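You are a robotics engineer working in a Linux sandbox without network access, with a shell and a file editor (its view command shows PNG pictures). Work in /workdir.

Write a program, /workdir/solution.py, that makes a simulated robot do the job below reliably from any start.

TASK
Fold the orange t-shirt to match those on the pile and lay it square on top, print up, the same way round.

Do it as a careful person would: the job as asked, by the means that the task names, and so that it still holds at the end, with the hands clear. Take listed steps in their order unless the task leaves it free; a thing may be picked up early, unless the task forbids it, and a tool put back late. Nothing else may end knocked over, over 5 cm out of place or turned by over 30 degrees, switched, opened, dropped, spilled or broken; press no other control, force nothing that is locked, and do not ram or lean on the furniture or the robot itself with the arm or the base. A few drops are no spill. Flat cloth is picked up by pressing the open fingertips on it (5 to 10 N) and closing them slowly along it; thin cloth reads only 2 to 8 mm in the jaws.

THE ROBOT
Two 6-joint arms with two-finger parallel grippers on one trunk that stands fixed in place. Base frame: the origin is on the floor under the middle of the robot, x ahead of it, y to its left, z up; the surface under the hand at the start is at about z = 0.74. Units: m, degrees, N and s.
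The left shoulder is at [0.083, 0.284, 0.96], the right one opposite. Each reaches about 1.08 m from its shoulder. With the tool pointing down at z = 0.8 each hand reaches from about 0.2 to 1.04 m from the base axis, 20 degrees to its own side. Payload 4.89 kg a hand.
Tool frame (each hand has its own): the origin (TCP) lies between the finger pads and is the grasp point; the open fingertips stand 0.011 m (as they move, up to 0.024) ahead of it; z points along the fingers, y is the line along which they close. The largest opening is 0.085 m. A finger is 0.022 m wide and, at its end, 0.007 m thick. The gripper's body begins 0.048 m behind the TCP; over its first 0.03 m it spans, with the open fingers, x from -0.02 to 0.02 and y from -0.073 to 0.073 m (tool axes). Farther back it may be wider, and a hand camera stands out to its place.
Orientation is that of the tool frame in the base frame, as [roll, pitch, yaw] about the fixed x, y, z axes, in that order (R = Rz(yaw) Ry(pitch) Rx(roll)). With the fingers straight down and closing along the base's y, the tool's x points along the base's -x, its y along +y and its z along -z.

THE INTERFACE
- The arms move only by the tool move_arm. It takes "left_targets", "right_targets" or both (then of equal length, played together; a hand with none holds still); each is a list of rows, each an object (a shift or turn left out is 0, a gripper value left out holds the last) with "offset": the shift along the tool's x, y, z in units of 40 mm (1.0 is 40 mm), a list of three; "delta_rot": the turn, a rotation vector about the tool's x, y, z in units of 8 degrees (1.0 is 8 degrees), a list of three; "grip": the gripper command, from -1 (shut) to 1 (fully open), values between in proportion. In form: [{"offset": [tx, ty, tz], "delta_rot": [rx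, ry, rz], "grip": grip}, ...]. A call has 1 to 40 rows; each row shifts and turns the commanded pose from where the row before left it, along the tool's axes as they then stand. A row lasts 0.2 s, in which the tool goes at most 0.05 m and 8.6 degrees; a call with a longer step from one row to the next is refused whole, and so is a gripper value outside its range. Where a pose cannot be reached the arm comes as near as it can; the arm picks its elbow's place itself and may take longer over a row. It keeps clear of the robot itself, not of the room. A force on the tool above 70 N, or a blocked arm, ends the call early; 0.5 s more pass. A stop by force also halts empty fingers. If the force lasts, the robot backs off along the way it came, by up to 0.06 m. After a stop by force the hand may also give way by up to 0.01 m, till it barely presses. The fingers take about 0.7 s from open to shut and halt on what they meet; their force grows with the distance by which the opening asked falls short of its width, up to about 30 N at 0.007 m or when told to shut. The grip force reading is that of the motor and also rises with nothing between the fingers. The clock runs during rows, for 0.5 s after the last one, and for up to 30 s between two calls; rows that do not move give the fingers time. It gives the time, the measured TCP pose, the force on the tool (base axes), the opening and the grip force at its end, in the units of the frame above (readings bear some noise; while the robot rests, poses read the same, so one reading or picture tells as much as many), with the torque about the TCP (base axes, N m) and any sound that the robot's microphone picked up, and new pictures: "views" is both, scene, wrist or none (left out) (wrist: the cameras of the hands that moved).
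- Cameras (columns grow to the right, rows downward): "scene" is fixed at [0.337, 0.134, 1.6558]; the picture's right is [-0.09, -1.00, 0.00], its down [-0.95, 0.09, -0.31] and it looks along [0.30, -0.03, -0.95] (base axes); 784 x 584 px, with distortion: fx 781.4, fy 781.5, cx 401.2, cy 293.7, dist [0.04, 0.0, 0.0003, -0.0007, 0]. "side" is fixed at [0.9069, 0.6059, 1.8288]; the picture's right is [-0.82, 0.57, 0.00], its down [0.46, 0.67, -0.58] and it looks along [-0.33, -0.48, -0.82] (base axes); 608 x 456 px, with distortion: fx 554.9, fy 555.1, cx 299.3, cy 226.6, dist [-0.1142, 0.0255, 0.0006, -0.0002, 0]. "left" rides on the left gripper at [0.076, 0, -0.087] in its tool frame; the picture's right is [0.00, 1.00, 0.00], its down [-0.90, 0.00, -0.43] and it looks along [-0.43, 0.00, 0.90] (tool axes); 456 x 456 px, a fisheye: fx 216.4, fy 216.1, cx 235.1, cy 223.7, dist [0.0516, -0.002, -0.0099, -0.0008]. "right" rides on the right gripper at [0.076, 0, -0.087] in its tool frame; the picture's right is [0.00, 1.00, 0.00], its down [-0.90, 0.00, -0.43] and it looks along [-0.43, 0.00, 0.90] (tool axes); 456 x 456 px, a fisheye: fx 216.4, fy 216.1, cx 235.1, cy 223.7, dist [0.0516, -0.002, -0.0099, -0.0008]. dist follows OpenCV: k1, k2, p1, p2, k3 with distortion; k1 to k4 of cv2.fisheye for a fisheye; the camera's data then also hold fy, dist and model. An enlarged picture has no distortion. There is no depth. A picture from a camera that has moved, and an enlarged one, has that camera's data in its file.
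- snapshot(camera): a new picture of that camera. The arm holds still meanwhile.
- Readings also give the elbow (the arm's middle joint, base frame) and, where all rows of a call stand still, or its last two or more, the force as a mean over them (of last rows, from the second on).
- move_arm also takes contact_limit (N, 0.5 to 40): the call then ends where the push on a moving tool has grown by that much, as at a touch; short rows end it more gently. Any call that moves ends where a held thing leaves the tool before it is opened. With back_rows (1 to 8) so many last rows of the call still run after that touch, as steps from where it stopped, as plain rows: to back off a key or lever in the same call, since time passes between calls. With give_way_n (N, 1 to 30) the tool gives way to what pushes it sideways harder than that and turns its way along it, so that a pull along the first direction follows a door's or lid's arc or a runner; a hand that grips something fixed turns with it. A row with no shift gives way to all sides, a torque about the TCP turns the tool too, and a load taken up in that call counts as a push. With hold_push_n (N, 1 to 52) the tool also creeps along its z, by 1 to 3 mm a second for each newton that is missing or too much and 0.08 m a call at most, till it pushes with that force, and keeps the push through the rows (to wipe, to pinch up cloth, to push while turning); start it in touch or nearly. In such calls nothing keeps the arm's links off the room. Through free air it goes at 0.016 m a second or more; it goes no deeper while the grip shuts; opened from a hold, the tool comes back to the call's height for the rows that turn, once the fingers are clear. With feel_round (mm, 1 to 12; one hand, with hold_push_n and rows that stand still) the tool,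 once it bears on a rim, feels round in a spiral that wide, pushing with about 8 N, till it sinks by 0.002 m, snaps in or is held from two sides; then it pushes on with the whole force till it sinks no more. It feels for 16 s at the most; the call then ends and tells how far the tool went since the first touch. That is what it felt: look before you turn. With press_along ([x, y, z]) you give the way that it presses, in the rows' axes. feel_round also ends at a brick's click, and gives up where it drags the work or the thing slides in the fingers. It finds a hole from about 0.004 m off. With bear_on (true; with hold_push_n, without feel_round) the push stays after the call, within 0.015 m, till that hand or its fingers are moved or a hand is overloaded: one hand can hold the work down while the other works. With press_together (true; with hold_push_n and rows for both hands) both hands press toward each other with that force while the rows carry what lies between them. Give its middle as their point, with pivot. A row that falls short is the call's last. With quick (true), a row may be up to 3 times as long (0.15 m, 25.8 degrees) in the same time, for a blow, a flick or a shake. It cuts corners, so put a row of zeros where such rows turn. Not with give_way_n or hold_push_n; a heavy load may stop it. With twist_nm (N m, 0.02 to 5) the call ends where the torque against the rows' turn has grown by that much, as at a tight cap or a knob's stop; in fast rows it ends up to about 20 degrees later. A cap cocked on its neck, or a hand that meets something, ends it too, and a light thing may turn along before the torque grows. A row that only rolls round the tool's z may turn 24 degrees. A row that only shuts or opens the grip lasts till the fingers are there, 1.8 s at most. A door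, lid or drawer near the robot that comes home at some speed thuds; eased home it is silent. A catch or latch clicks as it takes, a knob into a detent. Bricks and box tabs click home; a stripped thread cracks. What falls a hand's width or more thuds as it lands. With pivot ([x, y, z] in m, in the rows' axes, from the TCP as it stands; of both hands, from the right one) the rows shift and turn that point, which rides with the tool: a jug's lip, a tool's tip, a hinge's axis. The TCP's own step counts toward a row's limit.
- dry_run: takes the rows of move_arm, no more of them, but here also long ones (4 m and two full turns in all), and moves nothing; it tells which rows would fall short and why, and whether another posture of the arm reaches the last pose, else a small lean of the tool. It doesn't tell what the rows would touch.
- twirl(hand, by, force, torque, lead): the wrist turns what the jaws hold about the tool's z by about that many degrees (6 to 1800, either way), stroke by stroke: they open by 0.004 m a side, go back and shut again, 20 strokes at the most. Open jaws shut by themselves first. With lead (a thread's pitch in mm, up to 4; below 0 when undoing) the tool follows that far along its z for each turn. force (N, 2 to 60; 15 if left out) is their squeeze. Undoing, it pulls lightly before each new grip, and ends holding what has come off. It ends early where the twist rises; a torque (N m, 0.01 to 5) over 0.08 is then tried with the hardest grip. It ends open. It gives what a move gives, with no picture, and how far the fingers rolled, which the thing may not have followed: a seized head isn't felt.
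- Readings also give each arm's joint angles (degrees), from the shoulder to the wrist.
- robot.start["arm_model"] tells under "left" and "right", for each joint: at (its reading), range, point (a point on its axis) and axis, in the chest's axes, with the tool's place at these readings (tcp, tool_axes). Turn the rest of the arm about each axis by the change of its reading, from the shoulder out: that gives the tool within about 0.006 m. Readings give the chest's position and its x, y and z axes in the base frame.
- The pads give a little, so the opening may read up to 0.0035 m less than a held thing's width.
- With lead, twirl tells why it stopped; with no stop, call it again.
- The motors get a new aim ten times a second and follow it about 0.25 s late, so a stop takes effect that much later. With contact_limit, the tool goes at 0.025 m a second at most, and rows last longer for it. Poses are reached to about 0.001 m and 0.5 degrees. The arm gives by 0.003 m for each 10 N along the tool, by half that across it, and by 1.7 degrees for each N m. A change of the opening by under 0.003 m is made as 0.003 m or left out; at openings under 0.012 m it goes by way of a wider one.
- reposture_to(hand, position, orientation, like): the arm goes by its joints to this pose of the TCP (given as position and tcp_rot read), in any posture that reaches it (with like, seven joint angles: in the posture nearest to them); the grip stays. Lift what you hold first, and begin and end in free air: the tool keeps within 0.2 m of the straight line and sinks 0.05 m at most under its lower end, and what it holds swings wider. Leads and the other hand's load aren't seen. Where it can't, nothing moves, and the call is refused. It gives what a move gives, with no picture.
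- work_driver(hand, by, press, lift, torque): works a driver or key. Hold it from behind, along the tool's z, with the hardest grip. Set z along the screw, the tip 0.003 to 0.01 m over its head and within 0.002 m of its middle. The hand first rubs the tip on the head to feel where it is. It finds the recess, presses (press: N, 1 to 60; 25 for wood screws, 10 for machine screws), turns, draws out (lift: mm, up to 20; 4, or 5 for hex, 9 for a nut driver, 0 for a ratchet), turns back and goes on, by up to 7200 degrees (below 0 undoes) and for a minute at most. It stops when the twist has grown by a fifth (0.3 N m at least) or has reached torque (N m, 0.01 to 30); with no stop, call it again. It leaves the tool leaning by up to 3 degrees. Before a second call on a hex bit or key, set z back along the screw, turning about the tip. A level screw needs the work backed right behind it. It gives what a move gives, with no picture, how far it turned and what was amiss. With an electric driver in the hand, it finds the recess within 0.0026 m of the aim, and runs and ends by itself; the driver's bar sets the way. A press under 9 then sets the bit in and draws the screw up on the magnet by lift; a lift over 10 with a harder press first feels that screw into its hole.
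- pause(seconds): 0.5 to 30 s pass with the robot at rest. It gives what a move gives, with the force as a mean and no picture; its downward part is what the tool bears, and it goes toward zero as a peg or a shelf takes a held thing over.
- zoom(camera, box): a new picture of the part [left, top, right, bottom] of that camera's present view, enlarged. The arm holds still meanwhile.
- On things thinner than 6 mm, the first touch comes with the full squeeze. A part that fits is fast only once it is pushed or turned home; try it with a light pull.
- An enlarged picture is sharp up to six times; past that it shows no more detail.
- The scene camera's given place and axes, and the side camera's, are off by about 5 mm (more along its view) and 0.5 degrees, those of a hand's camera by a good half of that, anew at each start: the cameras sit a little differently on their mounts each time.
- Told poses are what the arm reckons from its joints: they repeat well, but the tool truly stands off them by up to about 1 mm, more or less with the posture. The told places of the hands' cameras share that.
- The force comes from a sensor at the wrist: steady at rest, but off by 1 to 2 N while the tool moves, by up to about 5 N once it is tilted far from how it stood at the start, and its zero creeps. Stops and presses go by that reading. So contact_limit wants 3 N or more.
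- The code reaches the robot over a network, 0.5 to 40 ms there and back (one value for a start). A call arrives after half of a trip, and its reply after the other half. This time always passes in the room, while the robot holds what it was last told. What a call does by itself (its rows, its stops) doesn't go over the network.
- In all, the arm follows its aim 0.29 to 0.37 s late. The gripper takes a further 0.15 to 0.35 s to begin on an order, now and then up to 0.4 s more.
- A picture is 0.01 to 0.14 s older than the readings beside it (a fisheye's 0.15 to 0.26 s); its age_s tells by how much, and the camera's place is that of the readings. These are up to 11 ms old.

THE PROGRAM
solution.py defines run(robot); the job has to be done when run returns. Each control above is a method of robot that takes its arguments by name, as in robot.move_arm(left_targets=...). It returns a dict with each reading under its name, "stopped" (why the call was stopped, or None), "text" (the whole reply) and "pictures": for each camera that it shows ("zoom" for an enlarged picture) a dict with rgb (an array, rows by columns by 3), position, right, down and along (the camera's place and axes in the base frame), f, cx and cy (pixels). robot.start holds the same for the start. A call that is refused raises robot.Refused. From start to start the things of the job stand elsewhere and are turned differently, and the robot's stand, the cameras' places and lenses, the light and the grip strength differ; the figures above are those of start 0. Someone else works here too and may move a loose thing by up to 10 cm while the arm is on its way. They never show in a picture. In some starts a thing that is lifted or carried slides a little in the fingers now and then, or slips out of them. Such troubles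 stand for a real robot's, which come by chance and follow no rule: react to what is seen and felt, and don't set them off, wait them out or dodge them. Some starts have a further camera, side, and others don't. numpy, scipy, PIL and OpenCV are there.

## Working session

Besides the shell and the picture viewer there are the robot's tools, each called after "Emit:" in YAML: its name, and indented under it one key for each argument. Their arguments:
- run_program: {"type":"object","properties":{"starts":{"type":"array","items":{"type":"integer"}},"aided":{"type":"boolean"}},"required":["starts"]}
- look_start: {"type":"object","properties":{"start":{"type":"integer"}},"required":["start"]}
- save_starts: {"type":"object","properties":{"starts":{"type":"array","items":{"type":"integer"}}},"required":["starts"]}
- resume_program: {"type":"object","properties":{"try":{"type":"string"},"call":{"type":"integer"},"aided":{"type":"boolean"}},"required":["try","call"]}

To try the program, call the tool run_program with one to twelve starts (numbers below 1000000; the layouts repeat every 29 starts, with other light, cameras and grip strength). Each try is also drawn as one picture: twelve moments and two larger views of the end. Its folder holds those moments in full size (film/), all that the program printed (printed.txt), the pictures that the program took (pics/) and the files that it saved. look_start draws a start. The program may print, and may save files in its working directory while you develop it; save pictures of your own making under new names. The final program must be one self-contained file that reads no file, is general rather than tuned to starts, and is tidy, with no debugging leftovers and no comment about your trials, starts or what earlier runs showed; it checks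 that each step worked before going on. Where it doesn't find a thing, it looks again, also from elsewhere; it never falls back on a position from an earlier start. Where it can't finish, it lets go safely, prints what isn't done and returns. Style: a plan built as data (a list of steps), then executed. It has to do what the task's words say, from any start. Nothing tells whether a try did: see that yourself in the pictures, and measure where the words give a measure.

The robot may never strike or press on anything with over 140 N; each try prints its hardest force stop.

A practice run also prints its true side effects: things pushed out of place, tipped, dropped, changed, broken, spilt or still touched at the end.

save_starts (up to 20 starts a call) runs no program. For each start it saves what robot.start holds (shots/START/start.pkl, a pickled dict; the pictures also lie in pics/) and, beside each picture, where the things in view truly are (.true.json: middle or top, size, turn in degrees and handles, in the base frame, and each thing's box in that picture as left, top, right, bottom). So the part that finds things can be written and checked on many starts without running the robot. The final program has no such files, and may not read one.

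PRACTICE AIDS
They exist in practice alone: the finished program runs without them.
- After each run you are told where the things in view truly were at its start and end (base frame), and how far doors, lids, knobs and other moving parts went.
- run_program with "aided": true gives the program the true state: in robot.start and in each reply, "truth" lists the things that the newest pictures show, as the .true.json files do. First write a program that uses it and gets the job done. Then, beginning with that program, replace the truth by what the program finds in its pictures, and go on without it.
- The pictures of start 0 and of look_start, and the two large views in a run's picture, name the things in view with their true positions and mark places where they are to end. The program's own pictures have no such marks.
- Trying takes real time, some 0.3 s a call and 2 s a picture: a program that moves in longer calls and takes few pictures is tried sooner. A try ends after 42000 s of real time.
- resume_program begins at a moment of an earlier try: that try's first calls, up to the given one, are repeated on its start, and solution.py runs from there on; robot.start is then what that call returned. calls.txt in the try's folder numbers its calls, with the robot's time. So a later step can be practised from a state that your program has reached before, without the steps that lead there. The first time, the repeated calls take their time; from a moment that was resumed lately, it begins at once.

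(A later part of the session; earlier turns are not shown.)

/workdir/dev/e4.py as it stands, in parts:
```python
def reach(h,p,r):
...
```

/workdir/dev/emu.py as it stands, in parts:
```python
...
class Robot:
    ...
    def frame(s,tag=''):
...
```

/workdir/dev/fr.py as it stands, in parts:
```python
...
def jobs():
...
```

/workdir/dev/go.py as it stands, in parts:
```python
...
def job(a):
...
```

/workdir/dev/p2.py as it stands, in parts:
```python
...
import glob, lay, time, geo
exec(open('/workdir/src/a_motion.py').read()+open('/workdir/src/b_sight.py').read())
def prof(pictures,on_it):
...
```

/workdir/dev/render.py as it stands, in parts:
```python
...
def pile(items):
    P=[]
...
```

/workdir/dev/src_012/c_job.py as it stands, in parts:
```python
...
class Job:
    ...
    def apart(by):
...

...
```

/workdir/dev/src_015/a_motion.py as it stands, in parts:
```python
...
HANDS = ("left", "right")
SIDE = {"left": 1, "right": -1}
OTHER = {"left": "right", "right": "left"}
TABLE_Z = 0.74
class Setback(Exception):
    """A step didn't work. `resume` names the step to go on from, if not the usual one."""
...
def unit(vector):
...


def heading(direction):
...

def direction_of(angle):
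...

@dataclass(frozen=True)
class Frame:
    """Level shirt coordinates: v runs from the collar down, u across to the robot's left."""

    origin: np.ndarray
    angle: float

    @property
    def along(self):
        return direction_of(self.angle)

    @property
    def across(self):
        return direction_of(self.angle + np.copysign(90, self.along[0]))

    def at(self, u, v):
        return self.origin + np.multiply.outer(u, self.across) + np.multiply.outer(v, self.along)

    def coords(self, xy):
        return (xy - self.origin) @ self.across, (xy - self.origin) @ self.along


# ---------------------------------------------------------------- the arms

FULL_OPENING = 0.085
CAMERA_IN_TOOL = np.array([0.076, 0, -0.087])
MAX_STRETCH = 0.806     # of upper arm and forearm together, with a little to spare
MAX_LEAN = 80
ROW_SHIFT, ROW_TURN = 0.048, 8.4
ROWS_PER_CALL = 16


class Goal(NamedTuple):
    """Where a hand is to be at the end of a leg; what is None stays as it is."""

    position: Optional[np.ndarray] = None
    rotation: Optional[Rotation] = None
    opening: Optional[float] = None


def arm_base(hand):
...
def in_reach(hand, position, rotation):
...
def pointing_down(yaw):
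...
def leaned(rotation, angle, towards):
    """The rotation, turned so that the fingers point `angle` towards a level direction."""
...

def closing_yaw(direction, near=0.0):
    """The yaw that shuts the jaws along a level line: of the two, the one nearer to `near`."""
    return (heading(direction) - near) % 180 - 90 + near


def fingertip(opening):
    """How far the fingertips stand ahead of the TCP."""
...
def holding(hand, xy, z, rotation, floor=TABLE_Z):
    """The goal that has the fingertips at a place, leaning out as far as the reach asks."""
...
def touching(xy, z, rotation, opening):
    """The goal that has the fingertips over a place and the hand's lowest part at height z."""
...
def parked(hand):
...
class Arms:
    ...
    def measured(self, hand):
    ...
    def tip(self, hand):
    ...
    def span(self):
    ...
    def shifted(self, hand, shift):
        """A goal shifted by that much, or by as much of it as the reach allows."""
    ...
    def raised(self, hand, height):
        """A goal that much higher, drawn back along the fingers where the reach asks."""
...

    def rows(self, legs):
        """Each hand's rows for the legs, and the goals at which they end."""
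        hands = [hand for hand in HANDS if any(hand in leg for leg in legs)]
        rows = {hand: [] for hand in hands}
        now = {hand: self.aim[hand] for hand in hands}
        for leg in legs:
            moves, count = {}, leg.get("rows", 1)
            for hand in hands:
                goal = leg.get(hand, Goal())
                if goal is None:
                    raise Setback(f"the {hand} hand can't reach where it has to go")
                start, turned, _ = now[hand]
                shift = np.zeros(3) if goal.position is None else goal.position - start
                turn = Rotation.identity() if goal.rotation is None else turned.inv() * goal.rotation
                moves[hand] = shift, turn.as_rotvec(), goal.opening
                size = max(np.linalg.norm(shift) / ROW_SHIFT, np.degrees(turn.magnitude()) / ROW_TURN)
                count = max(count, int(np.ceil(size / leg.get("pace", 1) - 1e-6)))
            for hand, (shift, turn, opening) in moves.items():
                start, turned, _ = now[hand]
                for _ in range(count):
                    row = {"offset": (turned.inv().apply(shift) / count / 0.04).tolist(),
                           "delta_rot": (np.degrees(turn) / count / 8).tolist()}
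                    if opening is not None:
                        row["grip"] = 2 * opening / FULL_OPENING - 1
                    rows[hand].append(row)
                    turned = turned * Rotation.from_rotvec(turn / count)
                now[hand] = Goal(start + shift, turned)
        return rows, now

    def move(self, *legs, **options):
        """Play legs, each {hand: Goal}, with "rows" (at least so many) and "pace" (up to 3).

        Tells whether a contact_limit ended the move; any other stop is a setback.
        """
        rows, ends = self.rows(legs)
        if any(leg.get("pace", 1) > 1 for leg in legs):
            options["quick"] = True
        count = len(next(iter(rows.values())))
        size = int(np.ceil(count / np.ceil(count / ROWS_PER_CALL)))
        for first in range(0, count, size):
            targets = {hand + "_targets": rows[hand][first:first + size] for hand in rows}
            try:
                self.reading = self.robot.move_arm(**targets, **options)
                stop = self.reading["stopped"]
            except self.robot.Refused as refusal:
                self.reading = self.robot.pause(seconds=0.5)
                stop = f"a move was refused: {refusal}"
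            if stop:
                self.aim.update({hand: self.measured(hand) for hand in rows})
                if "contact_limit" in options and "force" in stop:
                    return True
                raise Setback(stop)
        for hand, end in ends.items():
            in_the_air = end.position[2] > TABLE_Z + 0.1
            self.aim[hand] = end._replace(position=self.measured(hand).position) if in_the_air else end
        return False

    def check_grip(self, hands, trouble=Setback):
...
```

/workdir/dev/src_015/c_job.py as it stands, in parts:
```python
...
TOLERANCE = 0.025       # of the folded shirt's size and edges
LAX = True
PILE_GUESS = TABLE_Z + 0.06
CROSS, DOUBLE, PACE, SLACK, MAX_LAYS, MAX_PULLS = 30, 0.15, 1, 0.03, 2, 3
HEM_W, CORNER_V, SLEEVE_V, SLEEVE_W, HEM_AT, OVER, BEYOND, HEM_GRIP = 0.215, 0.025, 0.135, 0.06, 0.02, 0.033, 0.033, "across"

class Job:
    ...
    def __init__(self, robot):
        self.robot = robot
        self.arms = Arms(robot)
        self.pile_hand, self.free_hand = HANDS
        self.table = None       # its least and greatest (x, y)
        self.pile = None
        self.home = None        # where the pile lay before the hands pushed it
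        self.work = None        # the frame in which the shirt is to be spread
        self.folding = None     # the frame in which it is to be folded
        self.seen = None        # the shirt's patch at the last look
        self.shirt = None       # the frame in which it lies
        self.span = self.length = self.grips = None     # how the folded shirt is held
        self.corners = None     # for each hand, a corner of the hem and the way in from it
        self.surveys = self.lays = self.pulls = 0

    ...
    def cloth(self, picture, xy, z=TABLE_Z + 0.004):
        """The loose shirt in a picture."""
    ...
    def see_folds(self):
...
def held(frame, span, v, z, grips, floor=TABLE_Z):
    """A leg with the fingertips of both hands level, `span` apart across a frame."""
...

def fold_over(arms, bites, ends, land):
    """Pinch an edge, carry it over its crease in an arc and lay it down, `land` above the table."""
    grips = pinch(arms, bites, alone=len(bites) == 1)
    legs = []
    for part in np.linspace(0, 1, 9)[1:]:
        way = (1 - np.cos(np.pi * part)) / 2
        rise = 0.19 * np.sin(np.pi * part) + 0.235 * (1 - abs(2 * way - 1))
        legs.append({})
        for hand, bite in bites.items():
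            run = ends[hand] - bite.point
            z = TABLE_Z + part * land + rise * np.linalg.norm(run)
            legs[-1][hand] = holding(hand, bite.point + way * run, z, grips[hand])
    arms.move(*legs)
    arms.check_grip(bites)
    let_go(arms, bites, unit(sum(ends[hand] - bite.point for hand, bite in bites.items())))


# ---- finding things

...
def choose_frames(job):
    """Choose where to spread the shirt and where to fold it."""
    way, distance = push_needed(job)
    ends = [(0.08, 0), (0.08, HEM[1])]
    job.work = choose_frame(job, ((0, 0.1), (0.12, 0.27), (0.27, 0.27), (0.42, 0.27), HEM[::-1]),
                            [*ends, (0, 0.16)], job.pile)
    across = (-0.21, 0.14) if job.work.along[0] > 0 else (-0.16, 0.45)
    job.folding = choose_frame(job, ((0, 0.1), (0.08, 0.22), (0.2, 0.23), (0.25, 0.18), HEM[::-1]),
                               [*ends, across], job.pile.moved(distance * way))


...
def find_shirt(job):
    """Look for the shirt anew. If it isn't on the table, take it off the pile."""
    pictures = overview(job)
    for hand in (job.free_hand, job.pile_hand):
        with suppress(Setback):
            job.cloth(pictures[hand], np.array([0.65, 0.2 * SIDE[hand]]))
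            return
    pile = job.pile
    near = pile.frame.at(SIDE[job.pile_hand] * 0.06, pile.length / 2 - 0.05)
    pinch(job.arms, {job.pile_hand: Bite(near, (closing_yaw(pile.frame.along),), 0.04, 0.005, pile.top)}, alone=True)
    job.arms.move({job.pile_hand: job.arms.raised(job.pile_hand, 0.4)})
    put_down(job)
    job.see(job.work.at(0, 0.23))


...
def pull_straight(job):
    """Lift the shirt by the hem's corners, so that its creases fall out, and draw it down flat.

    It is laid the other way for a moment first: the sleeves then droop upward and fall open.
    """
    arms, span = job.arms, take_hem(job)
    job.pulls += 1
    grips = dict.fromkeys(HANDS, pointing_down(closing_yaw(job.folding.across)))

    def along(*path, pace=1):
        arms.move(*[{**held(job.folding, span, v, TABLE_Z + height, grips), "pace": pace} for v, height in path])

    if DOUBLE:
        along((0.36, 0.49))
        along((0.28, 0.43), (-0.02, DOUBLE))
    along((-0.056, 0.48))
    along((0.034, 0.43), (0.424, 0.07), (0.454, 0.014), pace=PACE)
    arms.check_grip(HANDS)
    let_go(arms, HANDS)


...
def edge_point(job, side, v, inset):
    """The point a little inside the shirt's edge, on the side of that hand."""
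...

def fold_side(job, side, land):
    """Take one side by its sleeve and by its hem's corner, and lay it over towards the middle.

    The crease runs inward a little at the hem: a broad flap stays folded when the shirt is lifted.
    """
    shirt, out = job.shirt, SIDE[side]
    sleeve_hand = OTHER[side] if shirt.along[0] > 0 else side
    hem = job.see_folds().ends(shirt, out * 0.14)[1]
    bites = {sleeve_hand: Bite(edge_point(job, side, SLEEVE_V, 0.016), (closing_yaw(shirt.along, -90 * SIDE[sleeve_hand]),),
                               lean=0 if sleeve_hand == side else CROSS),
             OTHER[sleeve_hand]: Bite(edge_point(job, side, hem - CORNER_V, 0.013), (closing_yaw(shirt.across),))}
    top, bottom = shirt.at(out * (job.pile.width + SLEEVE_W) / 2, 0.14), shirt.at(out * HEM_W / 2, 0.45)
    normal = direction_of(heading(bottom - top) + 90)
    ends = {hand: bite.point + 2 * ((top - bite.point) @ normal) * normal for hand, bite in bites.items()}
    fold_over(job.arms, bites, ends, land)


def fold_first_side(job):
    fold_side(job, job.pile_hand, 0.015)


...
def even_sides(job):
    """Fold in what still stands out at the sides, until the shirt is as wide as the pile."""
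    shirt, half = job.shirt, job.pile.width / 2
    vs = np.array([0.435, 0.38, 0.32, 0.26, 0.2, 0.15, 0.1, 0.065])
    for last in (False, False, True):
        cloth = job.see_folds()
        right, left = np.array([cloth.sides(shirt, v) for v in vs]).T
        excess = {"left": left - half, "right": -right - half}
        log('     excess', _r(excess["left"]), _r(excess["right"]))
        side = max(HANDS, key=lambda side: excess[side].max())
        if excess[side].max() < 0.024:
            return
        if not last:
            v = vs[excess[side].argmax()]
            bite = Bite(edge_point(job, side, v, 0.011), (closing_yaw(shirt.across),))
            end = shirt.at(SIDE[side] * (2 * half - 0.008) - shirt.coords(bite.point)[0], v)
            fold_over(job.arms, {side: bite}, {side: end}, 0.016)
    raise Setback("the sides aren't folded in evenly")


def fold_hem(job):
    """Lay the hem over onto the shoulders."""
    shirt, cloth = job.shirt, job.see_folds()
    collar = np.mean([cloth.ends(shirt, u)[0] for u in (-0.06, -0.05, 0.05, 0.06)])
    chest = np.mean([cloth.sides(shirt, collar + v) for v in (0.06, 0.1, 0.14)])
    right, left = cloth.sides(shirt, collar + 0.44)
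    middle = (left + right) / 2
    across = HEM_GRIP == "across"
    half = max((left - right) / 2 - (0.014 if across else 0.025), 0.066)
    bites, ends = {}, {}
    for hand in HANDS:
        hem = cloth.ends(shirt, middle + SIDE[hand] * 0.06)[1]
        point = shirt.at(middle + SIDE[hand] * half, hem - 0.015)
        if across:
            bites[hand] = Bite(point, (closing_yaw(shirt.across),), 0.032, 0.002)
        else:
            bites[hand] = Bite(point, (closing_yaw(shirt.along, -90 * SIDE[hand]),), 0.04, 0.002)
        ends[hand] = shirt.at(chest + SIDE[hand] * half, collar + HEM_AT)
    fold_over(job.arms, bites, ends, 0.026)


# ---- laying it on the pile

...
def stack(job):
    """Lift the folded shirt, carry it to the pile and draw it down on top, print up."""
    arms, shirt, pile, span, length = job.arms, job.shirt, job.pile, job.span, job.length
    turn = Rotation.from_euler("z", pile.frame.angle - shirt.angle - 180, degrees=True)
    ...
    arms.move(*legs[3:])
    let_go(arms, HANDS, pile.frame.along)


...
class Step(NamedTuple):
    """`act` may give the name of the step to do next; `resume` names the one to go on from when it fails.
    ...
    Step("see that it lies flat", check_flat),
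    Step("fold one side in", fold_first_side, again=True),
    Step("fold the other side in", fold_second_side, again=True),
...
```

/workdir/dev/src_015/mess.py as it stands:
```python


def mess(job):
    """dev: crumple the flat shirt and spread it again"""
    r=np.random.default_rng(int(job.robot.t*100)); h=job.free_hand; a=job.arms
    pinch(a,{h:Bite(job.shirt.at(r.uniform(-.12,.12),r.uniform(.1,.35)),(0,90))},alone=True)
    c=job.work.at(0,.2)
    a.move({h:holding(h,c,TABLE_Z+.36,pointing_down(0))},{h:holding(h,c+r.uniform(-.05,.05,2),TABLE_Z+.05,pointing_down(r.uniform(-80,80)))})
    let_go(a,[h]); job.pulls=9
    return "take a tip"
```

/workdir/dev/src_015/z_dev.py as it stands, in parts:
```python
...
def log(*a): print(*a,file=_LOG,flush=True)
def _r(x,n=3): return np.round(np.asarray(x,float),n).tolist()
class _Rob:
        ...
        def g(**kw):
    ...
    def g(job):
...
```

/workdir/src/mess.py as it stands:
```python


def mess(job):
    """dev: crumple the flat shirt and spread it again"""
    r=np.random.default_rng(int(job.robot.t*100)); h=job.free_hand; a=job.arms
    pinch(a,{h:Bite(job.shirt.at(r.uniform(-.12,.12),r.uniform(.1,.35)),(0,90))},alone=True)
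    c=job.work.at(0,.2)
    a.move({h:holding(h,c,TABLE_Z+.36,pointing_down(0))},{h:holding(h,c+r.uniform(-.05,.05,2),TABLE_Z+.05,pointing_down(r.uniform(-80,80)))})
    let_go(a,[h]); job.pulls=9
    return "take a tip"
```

View /workdir/view/a.jpg

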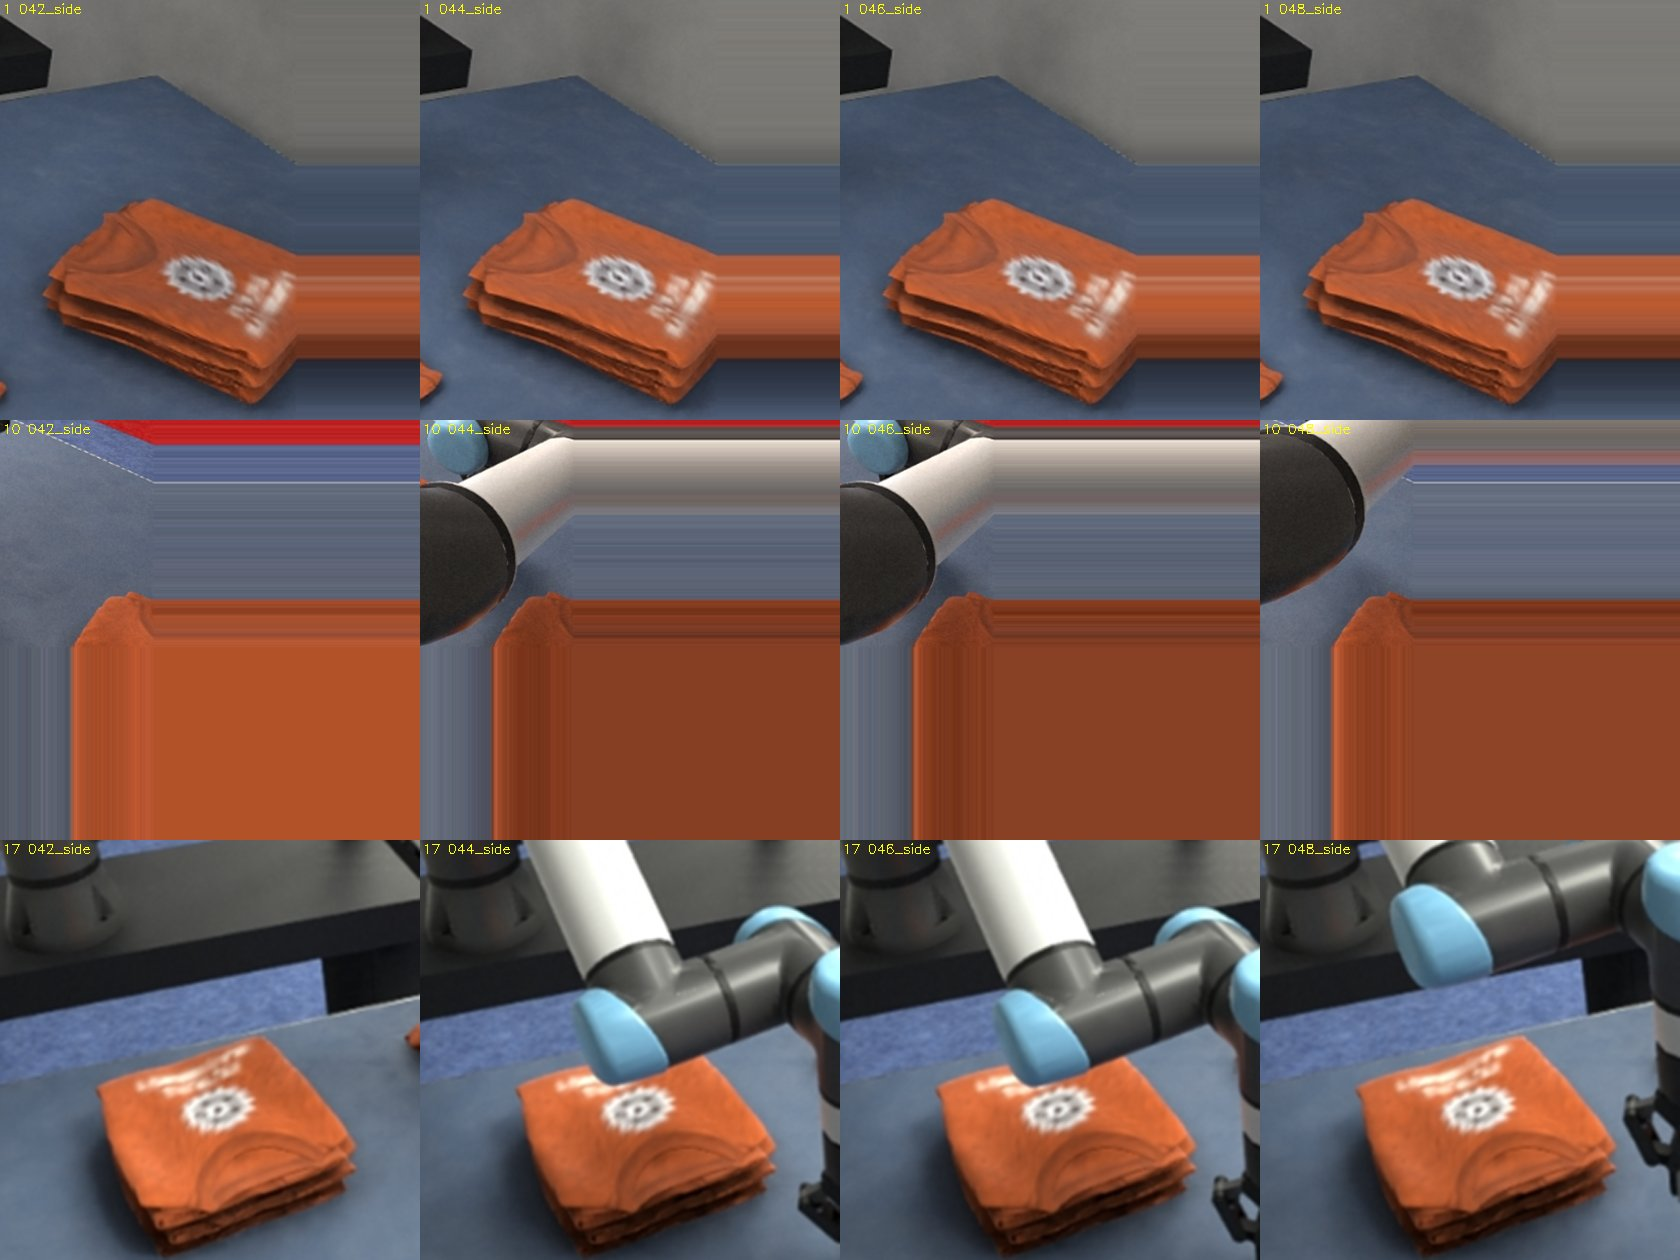

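```bash
cd /workdir && grep -h variant runs/015_start{1,10,17,12,7,2}/log.txt | cut -c1-260 | sed 's/.*side/side/' ; python3 - <<'E'
import re
p='/workdir/src/a_motion.py'; s=open(p).read()
s=s.replace('''def closing_yaw(direction''','''def lean_and_yaw(rotation):
    """A rotation as its lean (x and y of a level rotation vector) and its yaw. `posed` undoes this."""
    x, y, z = rotation.apply([0, 0, 1])
    lean = np.degrees(np.arctan2(np.hypot(x, y), -z)) * np.array([y, -x]) / (np.hypot(x, y) + 1e-12)
    upright = Rotation.from_rotvec([*lean, 0], degrees=True).inv() * rotation
    return np.append(lean, heading(upright.apply([-1, 0, 0])))


def posed(angles):
    return Rotation.from_rotvec([*angles[:2], 0], degrees=True) * pointing_down(angles[2])


def closing_yaw(direction''')
a=s.index('    def rows(self, legs):'); b=s.index('    def move(self')
s=s[:a]+'''    def rows(self, legs):
        """Each hand's rows for the legs, and the goals at which they end. No wrist turns through its back."""
        hands = [hand for hand in HANDS if any(hand in leg for leg in legs)]
        rows = {hand: [] for hand in hands}
        now = {hand: self.aim[hand] for hand in hands}
        for leg in legs:
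            moves, count = {}, leg.get("rows", 1)
            for hand in hands:
                goal = leg.get(hand, Goal())
                if goal is None:
                    raise Setback(f"the {hand} hand can't reach where it has to go")
                start, turned, _ = now[hand]
                shift = np.zeros(3) if goal.position is None else goal.position - start
                turn = np.zeros(3) if goal.rotation is None else lean_and_yaw(goal.rotation) - lean_and_yaw(turned)
                moves[hand] = shift, turn, goal.opening
                size = max(np.linalg.norm(shift) / ROW_SHIFT, (np.hypot(*turn[:2]) + abs(turn[2])) / ROW_TURN)
                count = max(count, int(np.ceil(size / leg.get("pace", 1) - 1e-6)))
            for hand, (shift, turn, opening) in moves.items():
                start, turned, _ = now[hand]
                angles = lean_and_yaw(turned)
                for done in range(1, count + 1):
                    following = posed(angles + turn * done / count)
                    row = {"offset": (turned.inv().apply(shift) / count / 0.04).round(9).tolist(),
                           "delta_rot": ((turned.inv() * following).as_rotvec(degrees=True) / 8).round(9).tolist()}
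                    if opening is not None:
                        row["grip"] = 2 * opening / FULL_OPENING - 1
                    rows[hand].append(row)
                    turned = following
                now[hand] = Goal(start + shift, turned)
        return rows, now

'''+s[b:]
s=s.replace('''        for hand, end in ends.items():
            in_the_air = end.position[2] > TABLE_Z + 0.1
            self.aim[hand] = end._replace(position=self.measured(hand).position) if in_the_air else end
        return False
''','''        self.check_arrival(ends)
        return False

    def check_arrival(self, ends):
        """Take the goals as the new aims, as far as the hands have got to them."""
        short = []
        for hand, end in ends.items():
            there = self.measured(hand)
            shift = np.linalg.norm(there.position - end.position)
            turn = np.degrees((there.rotation.inv() * end.rotation).magnitude())
            if shift > 0.015 or turn > 3:
                log('     OFF', hand, _r(there.position - end.position), turn, self.reading["text"][:160].replace('\\n', ' | '))
                self.aim[hand] = there
            else:
                in_the_air = end.position[2] > TABLE_Z + 0.1
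                self.aim[hand] = end._replace(position=there.position) if in_the_air else end
            if shift > 0.04 or turn > 12:
                short.append(hand)
        if short:
            raise Setback(f"the {' and the '.join(short)} hand fell short")
''')
a=s.index('@dataclass\nclass Bite')
s=s[:a]+'''@dataclass
class Bite:
    """A pinch: where the jaws meet, the yaws that will do, how much cloth lies there, and the most lean."""

    point: np.ndarray
    yaws: tuple
    opening: float = 0.035
    thickness: float = 0.0
    floor: float = TABLE_Z
    max_lean: int = 45


def bite_goal(hand, bite):
    """The goal with both open fingertips on the cloth, leaning about their line if need be; None if out of reach."""
    for yaw, lean in sorted(((yaw, lean) for yaw in bite.yaws for lean in range(0, bite.max_lean + 1, 3)),
                            key=lambda pair: pair[1] + 0.8 * abs(pair[0] - bite.yaws[0])):
        towards = direction_of(yaw)
        towards *= np.sign(towards @ (bite.point - arm_base(hand)[:2]))
        rotation = leaned(pointing_down(yaw), lean, towards)
        goal = touching(bite.point, bite.floor + bite.thickness, rotation, bite.opening)
        if in_reach(hand, goal.position + [0, 0, 0.01], rotation):
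            return goal
    return None


def pinch(arms, bites, aside=None):
    """Press the open fingertips on the cloth and shut them along it. Gives the upright rotations to carry it with.

    `aside` has a goal for the other hand, if that has to go out of the way.
    """
    goals = {hand: bite_goal(hand, bite) for hand, bite in bites.items()}
    if not all(goals.values()):
        raise Setback("the cloth lies out of reach")

    def above(height):
        return {hand: goal._replace(position=goal.position - goal.rotation.apply([0, 0, height]))
                for hand, goal in goals.items()}

    arms.move({**above(0.11), **(aside or {}), "pace": 2})
    arms.move(above(0.015), goals, {hand: Goal() for hand in goals},
              {hand: Goal(opening=0.013 + 2 * bites[hand].thickness) for hand in goals})
    grown = {hand: fingertip(0) - fingertip(bite.opening) for hand, bite in bites.items()}
    arms.move({hand: Goal(goals[hand].position + [0, 0, grown[hand] + 0.0005], opening=0) for hand in goals},
              {hand: Goal(opening=0) for hand in goals})
    arms.check_grip(goals, Miss)
    return {hand: pointing_down(lean_and_yaw(goal.rotation)[2]) for hand, goal in goals.items()}


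def pinch_alone(arms, hand, bite):
    return pinch(arms, {hand: bite}, {OTHER[hand]: parked(OTHER[hand])})


def let_go(arms, hands, onward=None):
    """Open the jaws and draw them up.

    `onward` gives each hand a level direction: jaws that shut along it first stroke the pinched edge down that way.
    """
    strokers = [hand for hand in onward or () if abs(arms.aim[hand].rotation.apply([0, 1, 0])[:2] @ onward[hand]) > 0.6]
    legs = [{hand: Goal(opening=0.022 if hand in strokers else 0.04) for hand in hands}]
    if strokers:
        legs += [{}, {hand: arms.shifted(hand, np.append(0.04 * onward[hand], 0.002)) for hand in strokers}]
    arms.move(*legs)
    arms.move({hand: arms.raised(hand, 0.09)._replace(opening=0.04) for hand in hands})
'''
open(p,'w').write(s)

p='/workdir/src/c_job.py'; s=open(p).read()
s=s.replace('CROSS, DOUBLE, PACE, SLACK, MAX_LAYS, MAX_PULLS = 30, 0.15, 1, 0.03, 2, 3','CROSS, DOUBLE, PACE, SLACK, MAX_LAYS, MAX_PULLS = 30, 0, 1, 0.03, 2, 3\nDRAG_U, DRAG_Z, DRAG_TO, DRAG_GRIP, HEM_AT2, MAX_OPENINGS = 0.14, 0.04, 0.055, "across", 0.06, 2')
s=s.replace('OVER, BEYOND, HEM_GRIP = 0.215, 0.025, 0.135, 0.06, 0.02, 0.033, 0.033, "across"','OVER, BEYOND = 0.215, 0.025, 0.012, 0.04, 0.02, 0.033, 0.033')
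s=s.replace('self.surveys = self.lays = self.pulls = 0','self.surveys = self.lays = self.pulls = self.openings = 0')
a=s.index('def fold_over('); b=s.index('# ---- finding things')
s=s[:a]+'''def fold_over(arms, grips, ends, land):
    """Carry a pinched edge over its crease in an arc and lay it down, `land` above the table."""
    starts = {hand: arms.tip(hand)[:2] for hand in grips}
    legs = []
    for part in np.linspace(0, 1, 9)[1:]:
        way = (1 - np.cos(np.pi * part)) / 2
        rise = 0.19 * np.sin(np.pi * part) + 0.235 * (1 - abs(2 * way - 1))
        legs.append({})
        for hand, start in starts.items():
            run = ends[hand] - start
            z = TABLE_Z + part * land + rise * np.linalg.norm(run)
            legs[-1][hand] = holding(hand, start + way * run, z, grips[hand])
    arms.move(*legs)
    arms.check_grip(grips)
    let_go(arms, grips, {hand: unit(ends[hand] - start) for hand, start in starts.items()})


'''+s[b:]
s=s.replace('''pinch(job.arms, {job.pile_hand: Bite(near, (closing_yaw(pile.frame.along),), 0.04, 0.005, pile.top)}, alone=True)''','''pinch_alone(job.arms, job.pile_hand, Bite(near, (closing_yaw(pile.frame.along),), 0.04, 0.005, pile.top))''')
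s=s.replace('across = (-0.21, 0.14) if','across = (-0.25, 0.13) if')
s=s.replace('''    job.pulls += 1
''','''    job.pulls, job.openings = job.pulls + 1, 0
''')
a=s.index('def fold_side('); b=s.index('def fold_first_side')
s=s[:a]+'''def cuff(job, side):
    """The u and v of the point of a sleeve that lies farthest out."""
    u, v = job.shirt.coords(job.seen.points)
    return job.shirt.coords(job.seen.tip(np.where(np.abs(v - 0.12) < 0.045, SIDE[side] * u, -1))[0])


def cuff_bite(job, side):
    yaw = closing_yaw(job.shirt.across)
    return Bite(edge_point(job, side, cuff(job, side)[1] + SLEEVE_V, 0.013), (yaw, yaw + SIDE[side] * 30))


def open_sleeves(job):
    """If a sleeve lies rolled under, draw the armholes together, so that it unrolls, and pull the cuffs apart."""
    arms, shirt = job.arms, job.shirt
    log('     cuffs', _r([cuff(job, side) for side in HANDS]))
    if all(SIDE[side] * cuff(job, side)[0] > 0.24 for side in HANDS):
        return None
    if job.openings >= MAX_OPENINGS:
        raise Setback("the sleeves haven't come open", "take a tip")
    job.openings += 1
    outward = {hand: SIDE[hand] * shirt.across for hand in HANDS}
    across = DRAG_GRIP == "across"
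    grips = pinch(arms, {hand: Bite(shirt.at(SIDE[hand] * DRAG_U, 0.125),
                                    (closing_yaw(shirt.across) if across else closing_yaw(shirt.along, -90 * SIDE[hand]),))
                         for hand in HANDS})
    grips = {hand: leaned(grips[hand], 25 if across else 10, -outward[hand]) for hand in HANDS}
    arms.move(*[held(shirt, 2 * u, 0.125, TABLE_Z + z, grips) for u, z in ((DRAG_U - 0.02, DRAG_Z), (DRAG_TO, 0.02))])
    let_go(arms, HANDS)
    job.see_folds()
    log('     cuffs', _r([cuff(job, side) for side in HANDS]))
    grips = pinch(arms, {hand: cuff_bite(job, hand) for hand in HANDS})
    arms.move(held(shirt, max(arms.span(), 0.38), 0.13, TABLE_Z + 0.025, grips))
    arms.move(held(shirt, 0.5, 0.13, TABLE_Z + 0.025, grips), contact_limit=3)
    arms.move(held(shirt, arms.span() - 0.015, 0.13, TABLE_Z + 0.008, grips))
    let_go(arms, HANDS, outward)
    return "see that it lies flat"


def take_side(job, side, hem):
    """Pinch one side by its cuff and by its hem's corner. Gives the grips and the hand that has the cuff.

    The hand from the other side takes whichever is nearer. If that is the cuff, it goes first
    and then leans away, to let the other arm pass.
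    """
    arms, shirt, other = job.arms, job.shirt, OTHER[side]
    corner = Bite(edge_point(job, side, hem - CORNER_V, 0.013), (closing_yaw(shirt.across),))
    if shirt.along[0] < 0:
        return pinch(arms, {side: cuff_bite(job, side), other: corner}), side
    waiting = holding(side, shirt.at(SIDE[side] * 0.2, 0.4), TABLE_Z + 0.42, pointing_down(corner.yaws[0]))
    arms.move({side: waiting, other: parked(other), "pace": 2})
    grip = leaned(pinch(arms, {other: cuff_bite(job, side)})[other], CROSS, SIDE[side] * shirt.across)
    arms.move({other: holding(other, arms.tip(other)[:2], TABLE_Z + 0.012, grip)})
    return {other: grip, **pinch(arms, {side: corner})}, other


def fold_side(job, side, land):
    """Lay one side over towards the middle.

    The crease runs inward a little at the hem: a broad flap stays folded when the shirt is lifted.
    """
    shirt, out = job.shirt, SIDE[side]
    grips, _ = take_side(job, side, job.see_folds().ends(shirt, out * 0.14)[1])
    top, bottom = shirt.at(out * (job.pile.width + SLEEVE_W) / 2, 0.14), shirt.at(out * HEM_W / 2, 0.45)
    normal = direction_of(heading(bottom - top) + 90)
    starts = {hand: job.arms.tip(hand)[:2] for hand in HANDS}
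    ends = {hand: start + 2 * ((top - start) @ normal) * normal for hand, start in starts.items()}
    fold_over(job.arms, grips, ends, land)


'''+s[b:]
s=s.replace("fold_over(job.arms, {side: bite}, {side: end}, 0.016)","fold_over(job.arms, pinch_alone(job.arms, side, bite), {side: end}, 0.016)")
a=s.index('    across = HEM_GRIP'); b=s.index('# ---- laying it on the pile')
s=s[:a]+'''    half = max((left - right) / 2 - 0.023, 0.066)
    points = {hand: shirt.at(middle + SIDE[hand] * half, cloth.ends(shirt, middle + SIDE[hand] * 0.06)[1] - 0.015)
              for hand in HANDS}
    bites = {hand: Bite(point, (closing_yaw(shirt.along, -90 * SIDE[hand]),), 0.04, 0.002, max_lean=21)
             for hand, point in points.items()}
    short = HEM_AT
    if not all(bite_goal(hand, bite) for hand, bite in bites.items()):
        bites = {hand: Bite(point, (closing_yaw(shirt.across),), 0.036, 0.002) for hand, point in points.items()}
        short = HEM_AT2
    ends = {hand: shirt.at(chest + SIDE[hand] * half, collar + short) for hand in HANDS}
    fold_over(job.arms, pinch(job.arms, bites), ends, 0.026)


'''+s[b:]
s=s.replace("let_go(arms, HANDS, pile.frame.along)","let_go(arms, HANDS, dict.fromkeys(HANDS, pile.frame.along))")
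s=s.replace('''    Step("fold one side in"''','''    Step("open the sleeves", open_sleeves),
    Step("fold one side in"''')
open(p,'w').write(s)
p='/workdir/src/mess.py'; s=open(p).read()
s=s.replace("pinch(a,{h:Bite(job.shirt.at(r.uniform(-.12,.12),r.uniform(.1,.35)),(0,90))},alone=True)","pinch_alone(a,h,Bite(job.shirt.at(r.uniform(-.12,.12),r.uniform(.1,.35)),(0,90)))"); open(p,'w').write(s)
E
cd dev; python3 - <<'E'
from fr import *
for n,j in jobs():
    s=j.folding; o=[]
    for side in HANDS:
        h=OTHER[side] if s.along[0]>0 else side; y=closing_yaw(s.across); g=bite_goal(h,Bite(s.at(SIDE[side]*.25,.135),(y,y+SIDE[side]*30)))
        o.append(g and (lean_and_yaw(g.rotation)-[0,0,y]).round().tolist())
    al=[bite_goal(h,Bite(s.at(SIDE[h]*.07,.46),(closing_yaw(s.along,-90*SIDE[h]),),.04,.002,max_lean=21)) is not None for h in HANDS]
    print(n,s.origin.round(2),s.angle,o,all(al))
E
```

```text
side': ('pull_straight',), 'HEM_GRIP': 'along'}
side': ('pull_straight',), 'DOUBLE': 0.28}
side': ('pull_straight',), 'HEM_GRIP': 'along'}
side': ('pull_straight',), 'DOUBLE': 0, 'PACE': 2.5, 'HEM_GRIP': 'along'}
side': ('pull_straight',)}
side': ('pull_straight',), 'DOUBLE': 0.05}
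0 [0.43 0.13] 5 [[1.0, -12.0, -0.0], [0.0, 0.0, -0.0]] False
1 [ 0.83 -0.09] 180 [[0.0, -0.0, -0.0], [0.0, -0.0, -0.0]] True
2 [0.53 0.02] 0 [[0.0, -3.0, -0.0], [0.0, -0.0, -0.0]] False
3 [0.48 0.1 ] 0 [[0.0, -15.0, -0.0], [0.0, -0.0, -0.0]] False
4 [0.37 0.12] 0 [[0.0, -0.0, -0.0], [0.0, -0.0, -0.0]] True
5 [0.39 0.15] -5 [[-2.0, -18.0, -0.0], [0.0, -0.0, -0.0]] True
6 [ 0.74 -0.23] 160 [[0.0, -0.0, -0.0], [0.0, -0.0, -0.0]] True
7 [0.58 0.01] 0 [[0.0, -12.0, -0.0], [0.0, -6.0, -0.0]] False
8 [0.48 0.15] 0 [[0.0, -42.0, -0.0], [0.0, -0.0, -0.0]] False
9 [0.38 0.11] 0 [[0.0, -0.0, -0.0], [0.0, -0.0, -0.0]] True
10 [0.52 0.02] 0 [[0.0, -0.0, -0.0], [0.0, -0.0, -0.0]] False
11 [0.48 0.2 ] -5 [[16.0, -35.0, 30.0], [0.0, -0.0, -0.0]] False
12 [0.36 0.06] 0 [[0.0, -0.0, -0.0], [0.0, -0.0, -0.0]] True
13 [ 0.79 -0.01] 180 [[0.0, -0.0, -0.0], [0.0, -0.0, -0.0]] True
14 [0.53 0.02] 0 [[0.0, -3.0, -0.0], [0.0, -0.0, -0.0]] False
15 [0.53 0.09] 0 [[0.0, -24.0, -0.0], [0.0, -0.0, -0.0]] False
16 [0.38 0.22] 0 [[13.0, -23.0, 30.0], [0.0, -0.0, -0.0]] True
17 [0.32 0.14] 0 [[0.0, -0.0, -0.0], [0.0, -0.0, -0.0]] True
18 [0.47 0.05] 0 [[0.0, -0.0, -0.0], [0.0, -0.0, -0.0]] False
19 [ 0.75 -0.18] 160 [[0.0, -0.0, -0.0], [0.0, -0.0, -0.0]] True
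20 [0.34 0.14] 0 [[0.0, -0.0, -0.0], [0.0, -0.0, -0.0]] True
21 [ 0.85 -0.12] 180 [[0.0, -0.0, -0.0], [0.0, -0.0, -0.0]] True
22 [ 0.79 -0.01] 180 [[0.0, -0.0, -0.0], [0.0, -0.0, -0.0]] True
23 [ 0.82 -0.04] 180 [[0.0, -0.0, -0.0], [0.0, -0.0, -0.0]] True
24 [0.38 0.07] 0 [[0.0, -0.0, -0.0], [0.0, -0.0, -0.0]] True
25 [0.53 0.03] 0 [[0.0, -6.0, -0.0], [0.0, -0.0, -0.0]] False
26 [0.36 0.18] -15 [[3.0, -12.0, 30.0], [0.0, -0.0, -0.0]] True
27 [0.35 0.07] 0 [[0.0, -0.0, -0.0], [0.0, -0.0, -0.0]] True
28 [0.43 0.12] 0 [[0.0, -12.0, -0.0], [0.0, -0.0, -0.0]] True
```

```bash
cd /workdir && python3 - <<'E'
p='/workdir/src/a_motion.py'; s=open(p).read()
s=s.replace("pair[1] + 0.8 * abs","pair[1] + 0.25 * abs"); open(p,'w').write(s)
p='/workdir/src/c_job.py'; s=open(p).read()
s=s.replace("half = max((left - right) / 2 - 0.023, 0.066)","half = max((left - right) / 2 - 0.022, 0.074)")
s=s.replace("[0] > 0.24 for side in HANDS):","[0] > 0.24 for side in HANDS) and not (FORCE_OPEN and not job.openings):")
s=s.replace("LAX = True","LAX = True\nFORCE_OPEN = False")
open(p,'w').write(s)
E
rm -rf /tmp/e/*; time python3 dev/go.py "dict(setbacks=0,lenient=('evenly','square','flat on'),extra=('emuflat',),survey='place',first='see that it lies flat',stop='draw_pile_near',FORCE_OPEN=True)" 7:1 6:1 16:1 8:1 2>&1 | cut -c1-150 | tail -70; grep -l Traceback /tmp/e/*/log.txt
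```

```text
7:1 awake 58 t 119 box [-0.522 -0.406 -0.222 -0.143]
  !! call 52 t=79.2 arms 0.001 apart, parts 5,4
  !! call 53 t=79.5 arms -0.004 apart, parts 5,4
  !! call 54 t=81.3 arms -0.005 apart, parts 5,4
  !! call 55 t=82.2 arms -0.005 apart, parts 5,4
  !! call 72 t=110.2 arms 0.010 apart, parts 6,6
  !! call 73 t=110.5 arms 0.003 apart, parts 6,6
  !! call 74 t=112.2 arms -0.001 apart, parts 6,6
  !! call 75 t=113.1 arms -0.001 apart, parts 6,6
  !! call 76 t=116.6 arms -0.002 apart, parts 6,6
  !! call 77 t=117.8 arms -0.002 apart, parts 6,6

6:1 awake 26 t 67 box [-0.556 -0.306 -0.289 -0.044]

16:1 awake 81 t 163 box [-0.52  -0.295 -0.243 -0.043]
  !! call 47 t=74.2 right out of reach by 0.001 at [0.83 0.07 0.87]
  !! call 48 t=74.3 right out of reach by 0.001 at [0.83 0.07 0.87]
  !! call 99 t=155.4 arms 0.008 apart, parts 6,6
  !! call 100 t=156.5 arms 0.005 apart, parts 6,6
  !! call 101 t=157.4 arms 0.005 apart, parts 6,6
  !! call 102 t=160.9 arms -0.002 apart, parts 6,6
  !! call 103 t=162.1 arms -0.002 apart, parts 6,6

8:1 awake 58 t 122 box [-0.512 -0.454 -0.224 -0.182]
  !! call 74 t=114.3 arms 0.010 apart, parts 6,6
  !! call 75 t=115.3 arms 0.009 apart, parts 6,6
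  !! call 76 t=116.2 arms 0.009 apart, parts 6,6
  !! call 77 t=119.7 arms 0.000 apart, parts 6,6
  !! call 78 t=120.9 arms 0.000 apart, parts 6,6

real	2m58.028s
user	5m42.213s
sys	0m0.595s
```

```bash
cd /workdir && grep -E "^==|SETBACK|cuffs|OFF|excess" /tmp/e/16_1/log.txt | cut -c1-120 | tr '\n' ';'; echo; grep -E "^==|SETBACK|cuffs|OFF" /tmp/e/7_1/log.txt | cut -c1-120 | tr '\n' ';'; echo; grep -E "^#(5[0-9]|6[0-2]) " /tmp/e/7_1/log.txt | cut -c1-150; python3 dev/em.py 0 16 2>&1 | tail -2; cat dev/em.py | head -8
```

```text
== place;== check_flat;== open_sleeves;     cuffs [[0.261, 0.123], [-0.26, 0.123]];     cuffs [[0.189, 0.123], [-0.186, 0.089]];== check_flat;== pull_straight;== check_flat;== open_sleeves;     cuffs [[0.241, 0.151], [-0.243, 0.145]];     cuffs [[0.183, 0.13], [-0.181, 0.091]];== check_flat;== pull_straight;== check_flat;== open_sleeves;     cuffs [[0.226, 0.137], [-0.256, 0.137]];     cuffs [[0.198, 0.114], [-0.173, 0.162]];== check_flat;== open_sleeves;     cuffs [[0.26, 0.122], [-0.258, 0.133]];== fold_first_side;== fold_second_side;== even_sides;     excess [-0.018, -0.015, -0.015, -0.013, -0.009, -0.009, -0.005, -0.002] [-0.023, -0.015, -0.009, -0.001, 0.005, 0.0;== fold_hem;== draw_pile_near;
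== place;== check_flat;== open_sleeves;     cuffs [[0.259, 0.124], [-0.262, 0.124]];     cuffs [[0.202, 0.122], [-0.18, 0.113]];== check_flat;== pull_straight;== check_flat;== open_sleeves;     cuffs [[0.256, 0.131], [-0.263, 0.121]];     cuffs [[0.254, 0.117], [-0.184, 0.084]];== check_flat;== open_sleeves;     cuffs [[0.257, 0.132], [-0.262, 0.121]];== fold_first_side;== fold_second_side;== even_sides;== fold_hem;== draw_pile_near;
#50 [51] t=62.0 n=2 L [0.719, 0.22, 0.789] F[-0.0, 0.0, 0.0] w4.0/20 R [0.726, -0.19, 0.789] F[-0.0, -0.0, -0.0] w2.8/20 
#51 [54] t=64.3 n=1 L [0.718, 0.265, 0.789] F[0.0, -1.0, -0.0] w4.0/20 R [0.727, -0.235, 0.789] F[0.0, 1.0, -0.0] w2.8/20 
#52 [55] t=65.0 n=1 L [0.719, 0.258, 0.772] F[0.0, -0.0, -0.0] w4.0/20 R [0.727, -0.228, 0.772] F[0.0, 0.0, -0.0] w2.8/20 
#53 [56] t=66.4 n=3 L [0.718, 0.298, 0.774] F[0.0, -0.0, -0.0] w22.0/0 R [0.727, -0.268, 0.774] F[0.0, 0.0, -0.0] w22.0/0 
#54 [56] t=67.3 n=2 L [0.718, 0.298, 0.864] F[0.0, -0.0, -0.0] w40.0/0 R [0.727, -0.268, 0.864] F[0.0, 0.0, -0.0] w40.0/0 
#55 [56] t=69.0 n=6 L [0.805, 0.063, 1.178] F[0.0, -0.0, -0.0] w85.0/0 R [0.45, -0.52, 1.15] F[0.0, 0.0, -0.0] w85.0/0 
#56 snapshot {'camera': 'left'}
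#57 [56] t=69.9 n=2 L [0.806, 0.058, 1.177] F[0.0, -0.0, -0.0] w85.0/0 R [0.45, -0.52, 1.15] F[0.0, 0.0, -0.0] w85.0/0 
#58 snapshot {'camera': 'left'}
#59 [56] t=71.8 n=7 L [0.45, 0.52, 1.15] F[0.0, -0.0, -0.0] w85.0/0 R [0.974, -0.183, 1.18] F[0.0, 0.0, -0.0] w85.0/0 
#60 [56] t=74.1 n=9 L [0.708, -0.234, 0.874] F[0.0, -0.0, -0.0] w35.0/0 
#61 [58] t=75.9 n=5 L [0.72, -0.234, 0.764] F[0.0, 0.0, 0.0] w13.0/0 
#62 [58] t=76.8 n=2 L [0.72, -0.234, 0.766] F[0.0, 0.0, 0.0] w3.6/20 
import glob,cv2,sys,numpy as np
r=[]; a,n=int(sys.argv[1]),int(sys.argv[2])
for d in sorted(glob.glob('/tmp/e/*')):
    F=sorted(glob.glob(glob.escape(d)+'/m*.png'))[a:a+n]
    ims=[cv2.resize(cv2.imread(f)[25:-25,25:-25],(220,220)) for f in F]
    for i,f in zip(ims,F): cv2.putText(i,d[7:10]+f.split('/')[-1],(2,12),0,.45,(0,255,255),1)
    ims+=[np.zeros((220,220,3),'u1')]*(n-len(ims)); r.append(np.hstack(ims))
cv2.imwrite('/workdir/view/a.jpg',np.vstack(r))
```

View /workdir/view/a.jpg

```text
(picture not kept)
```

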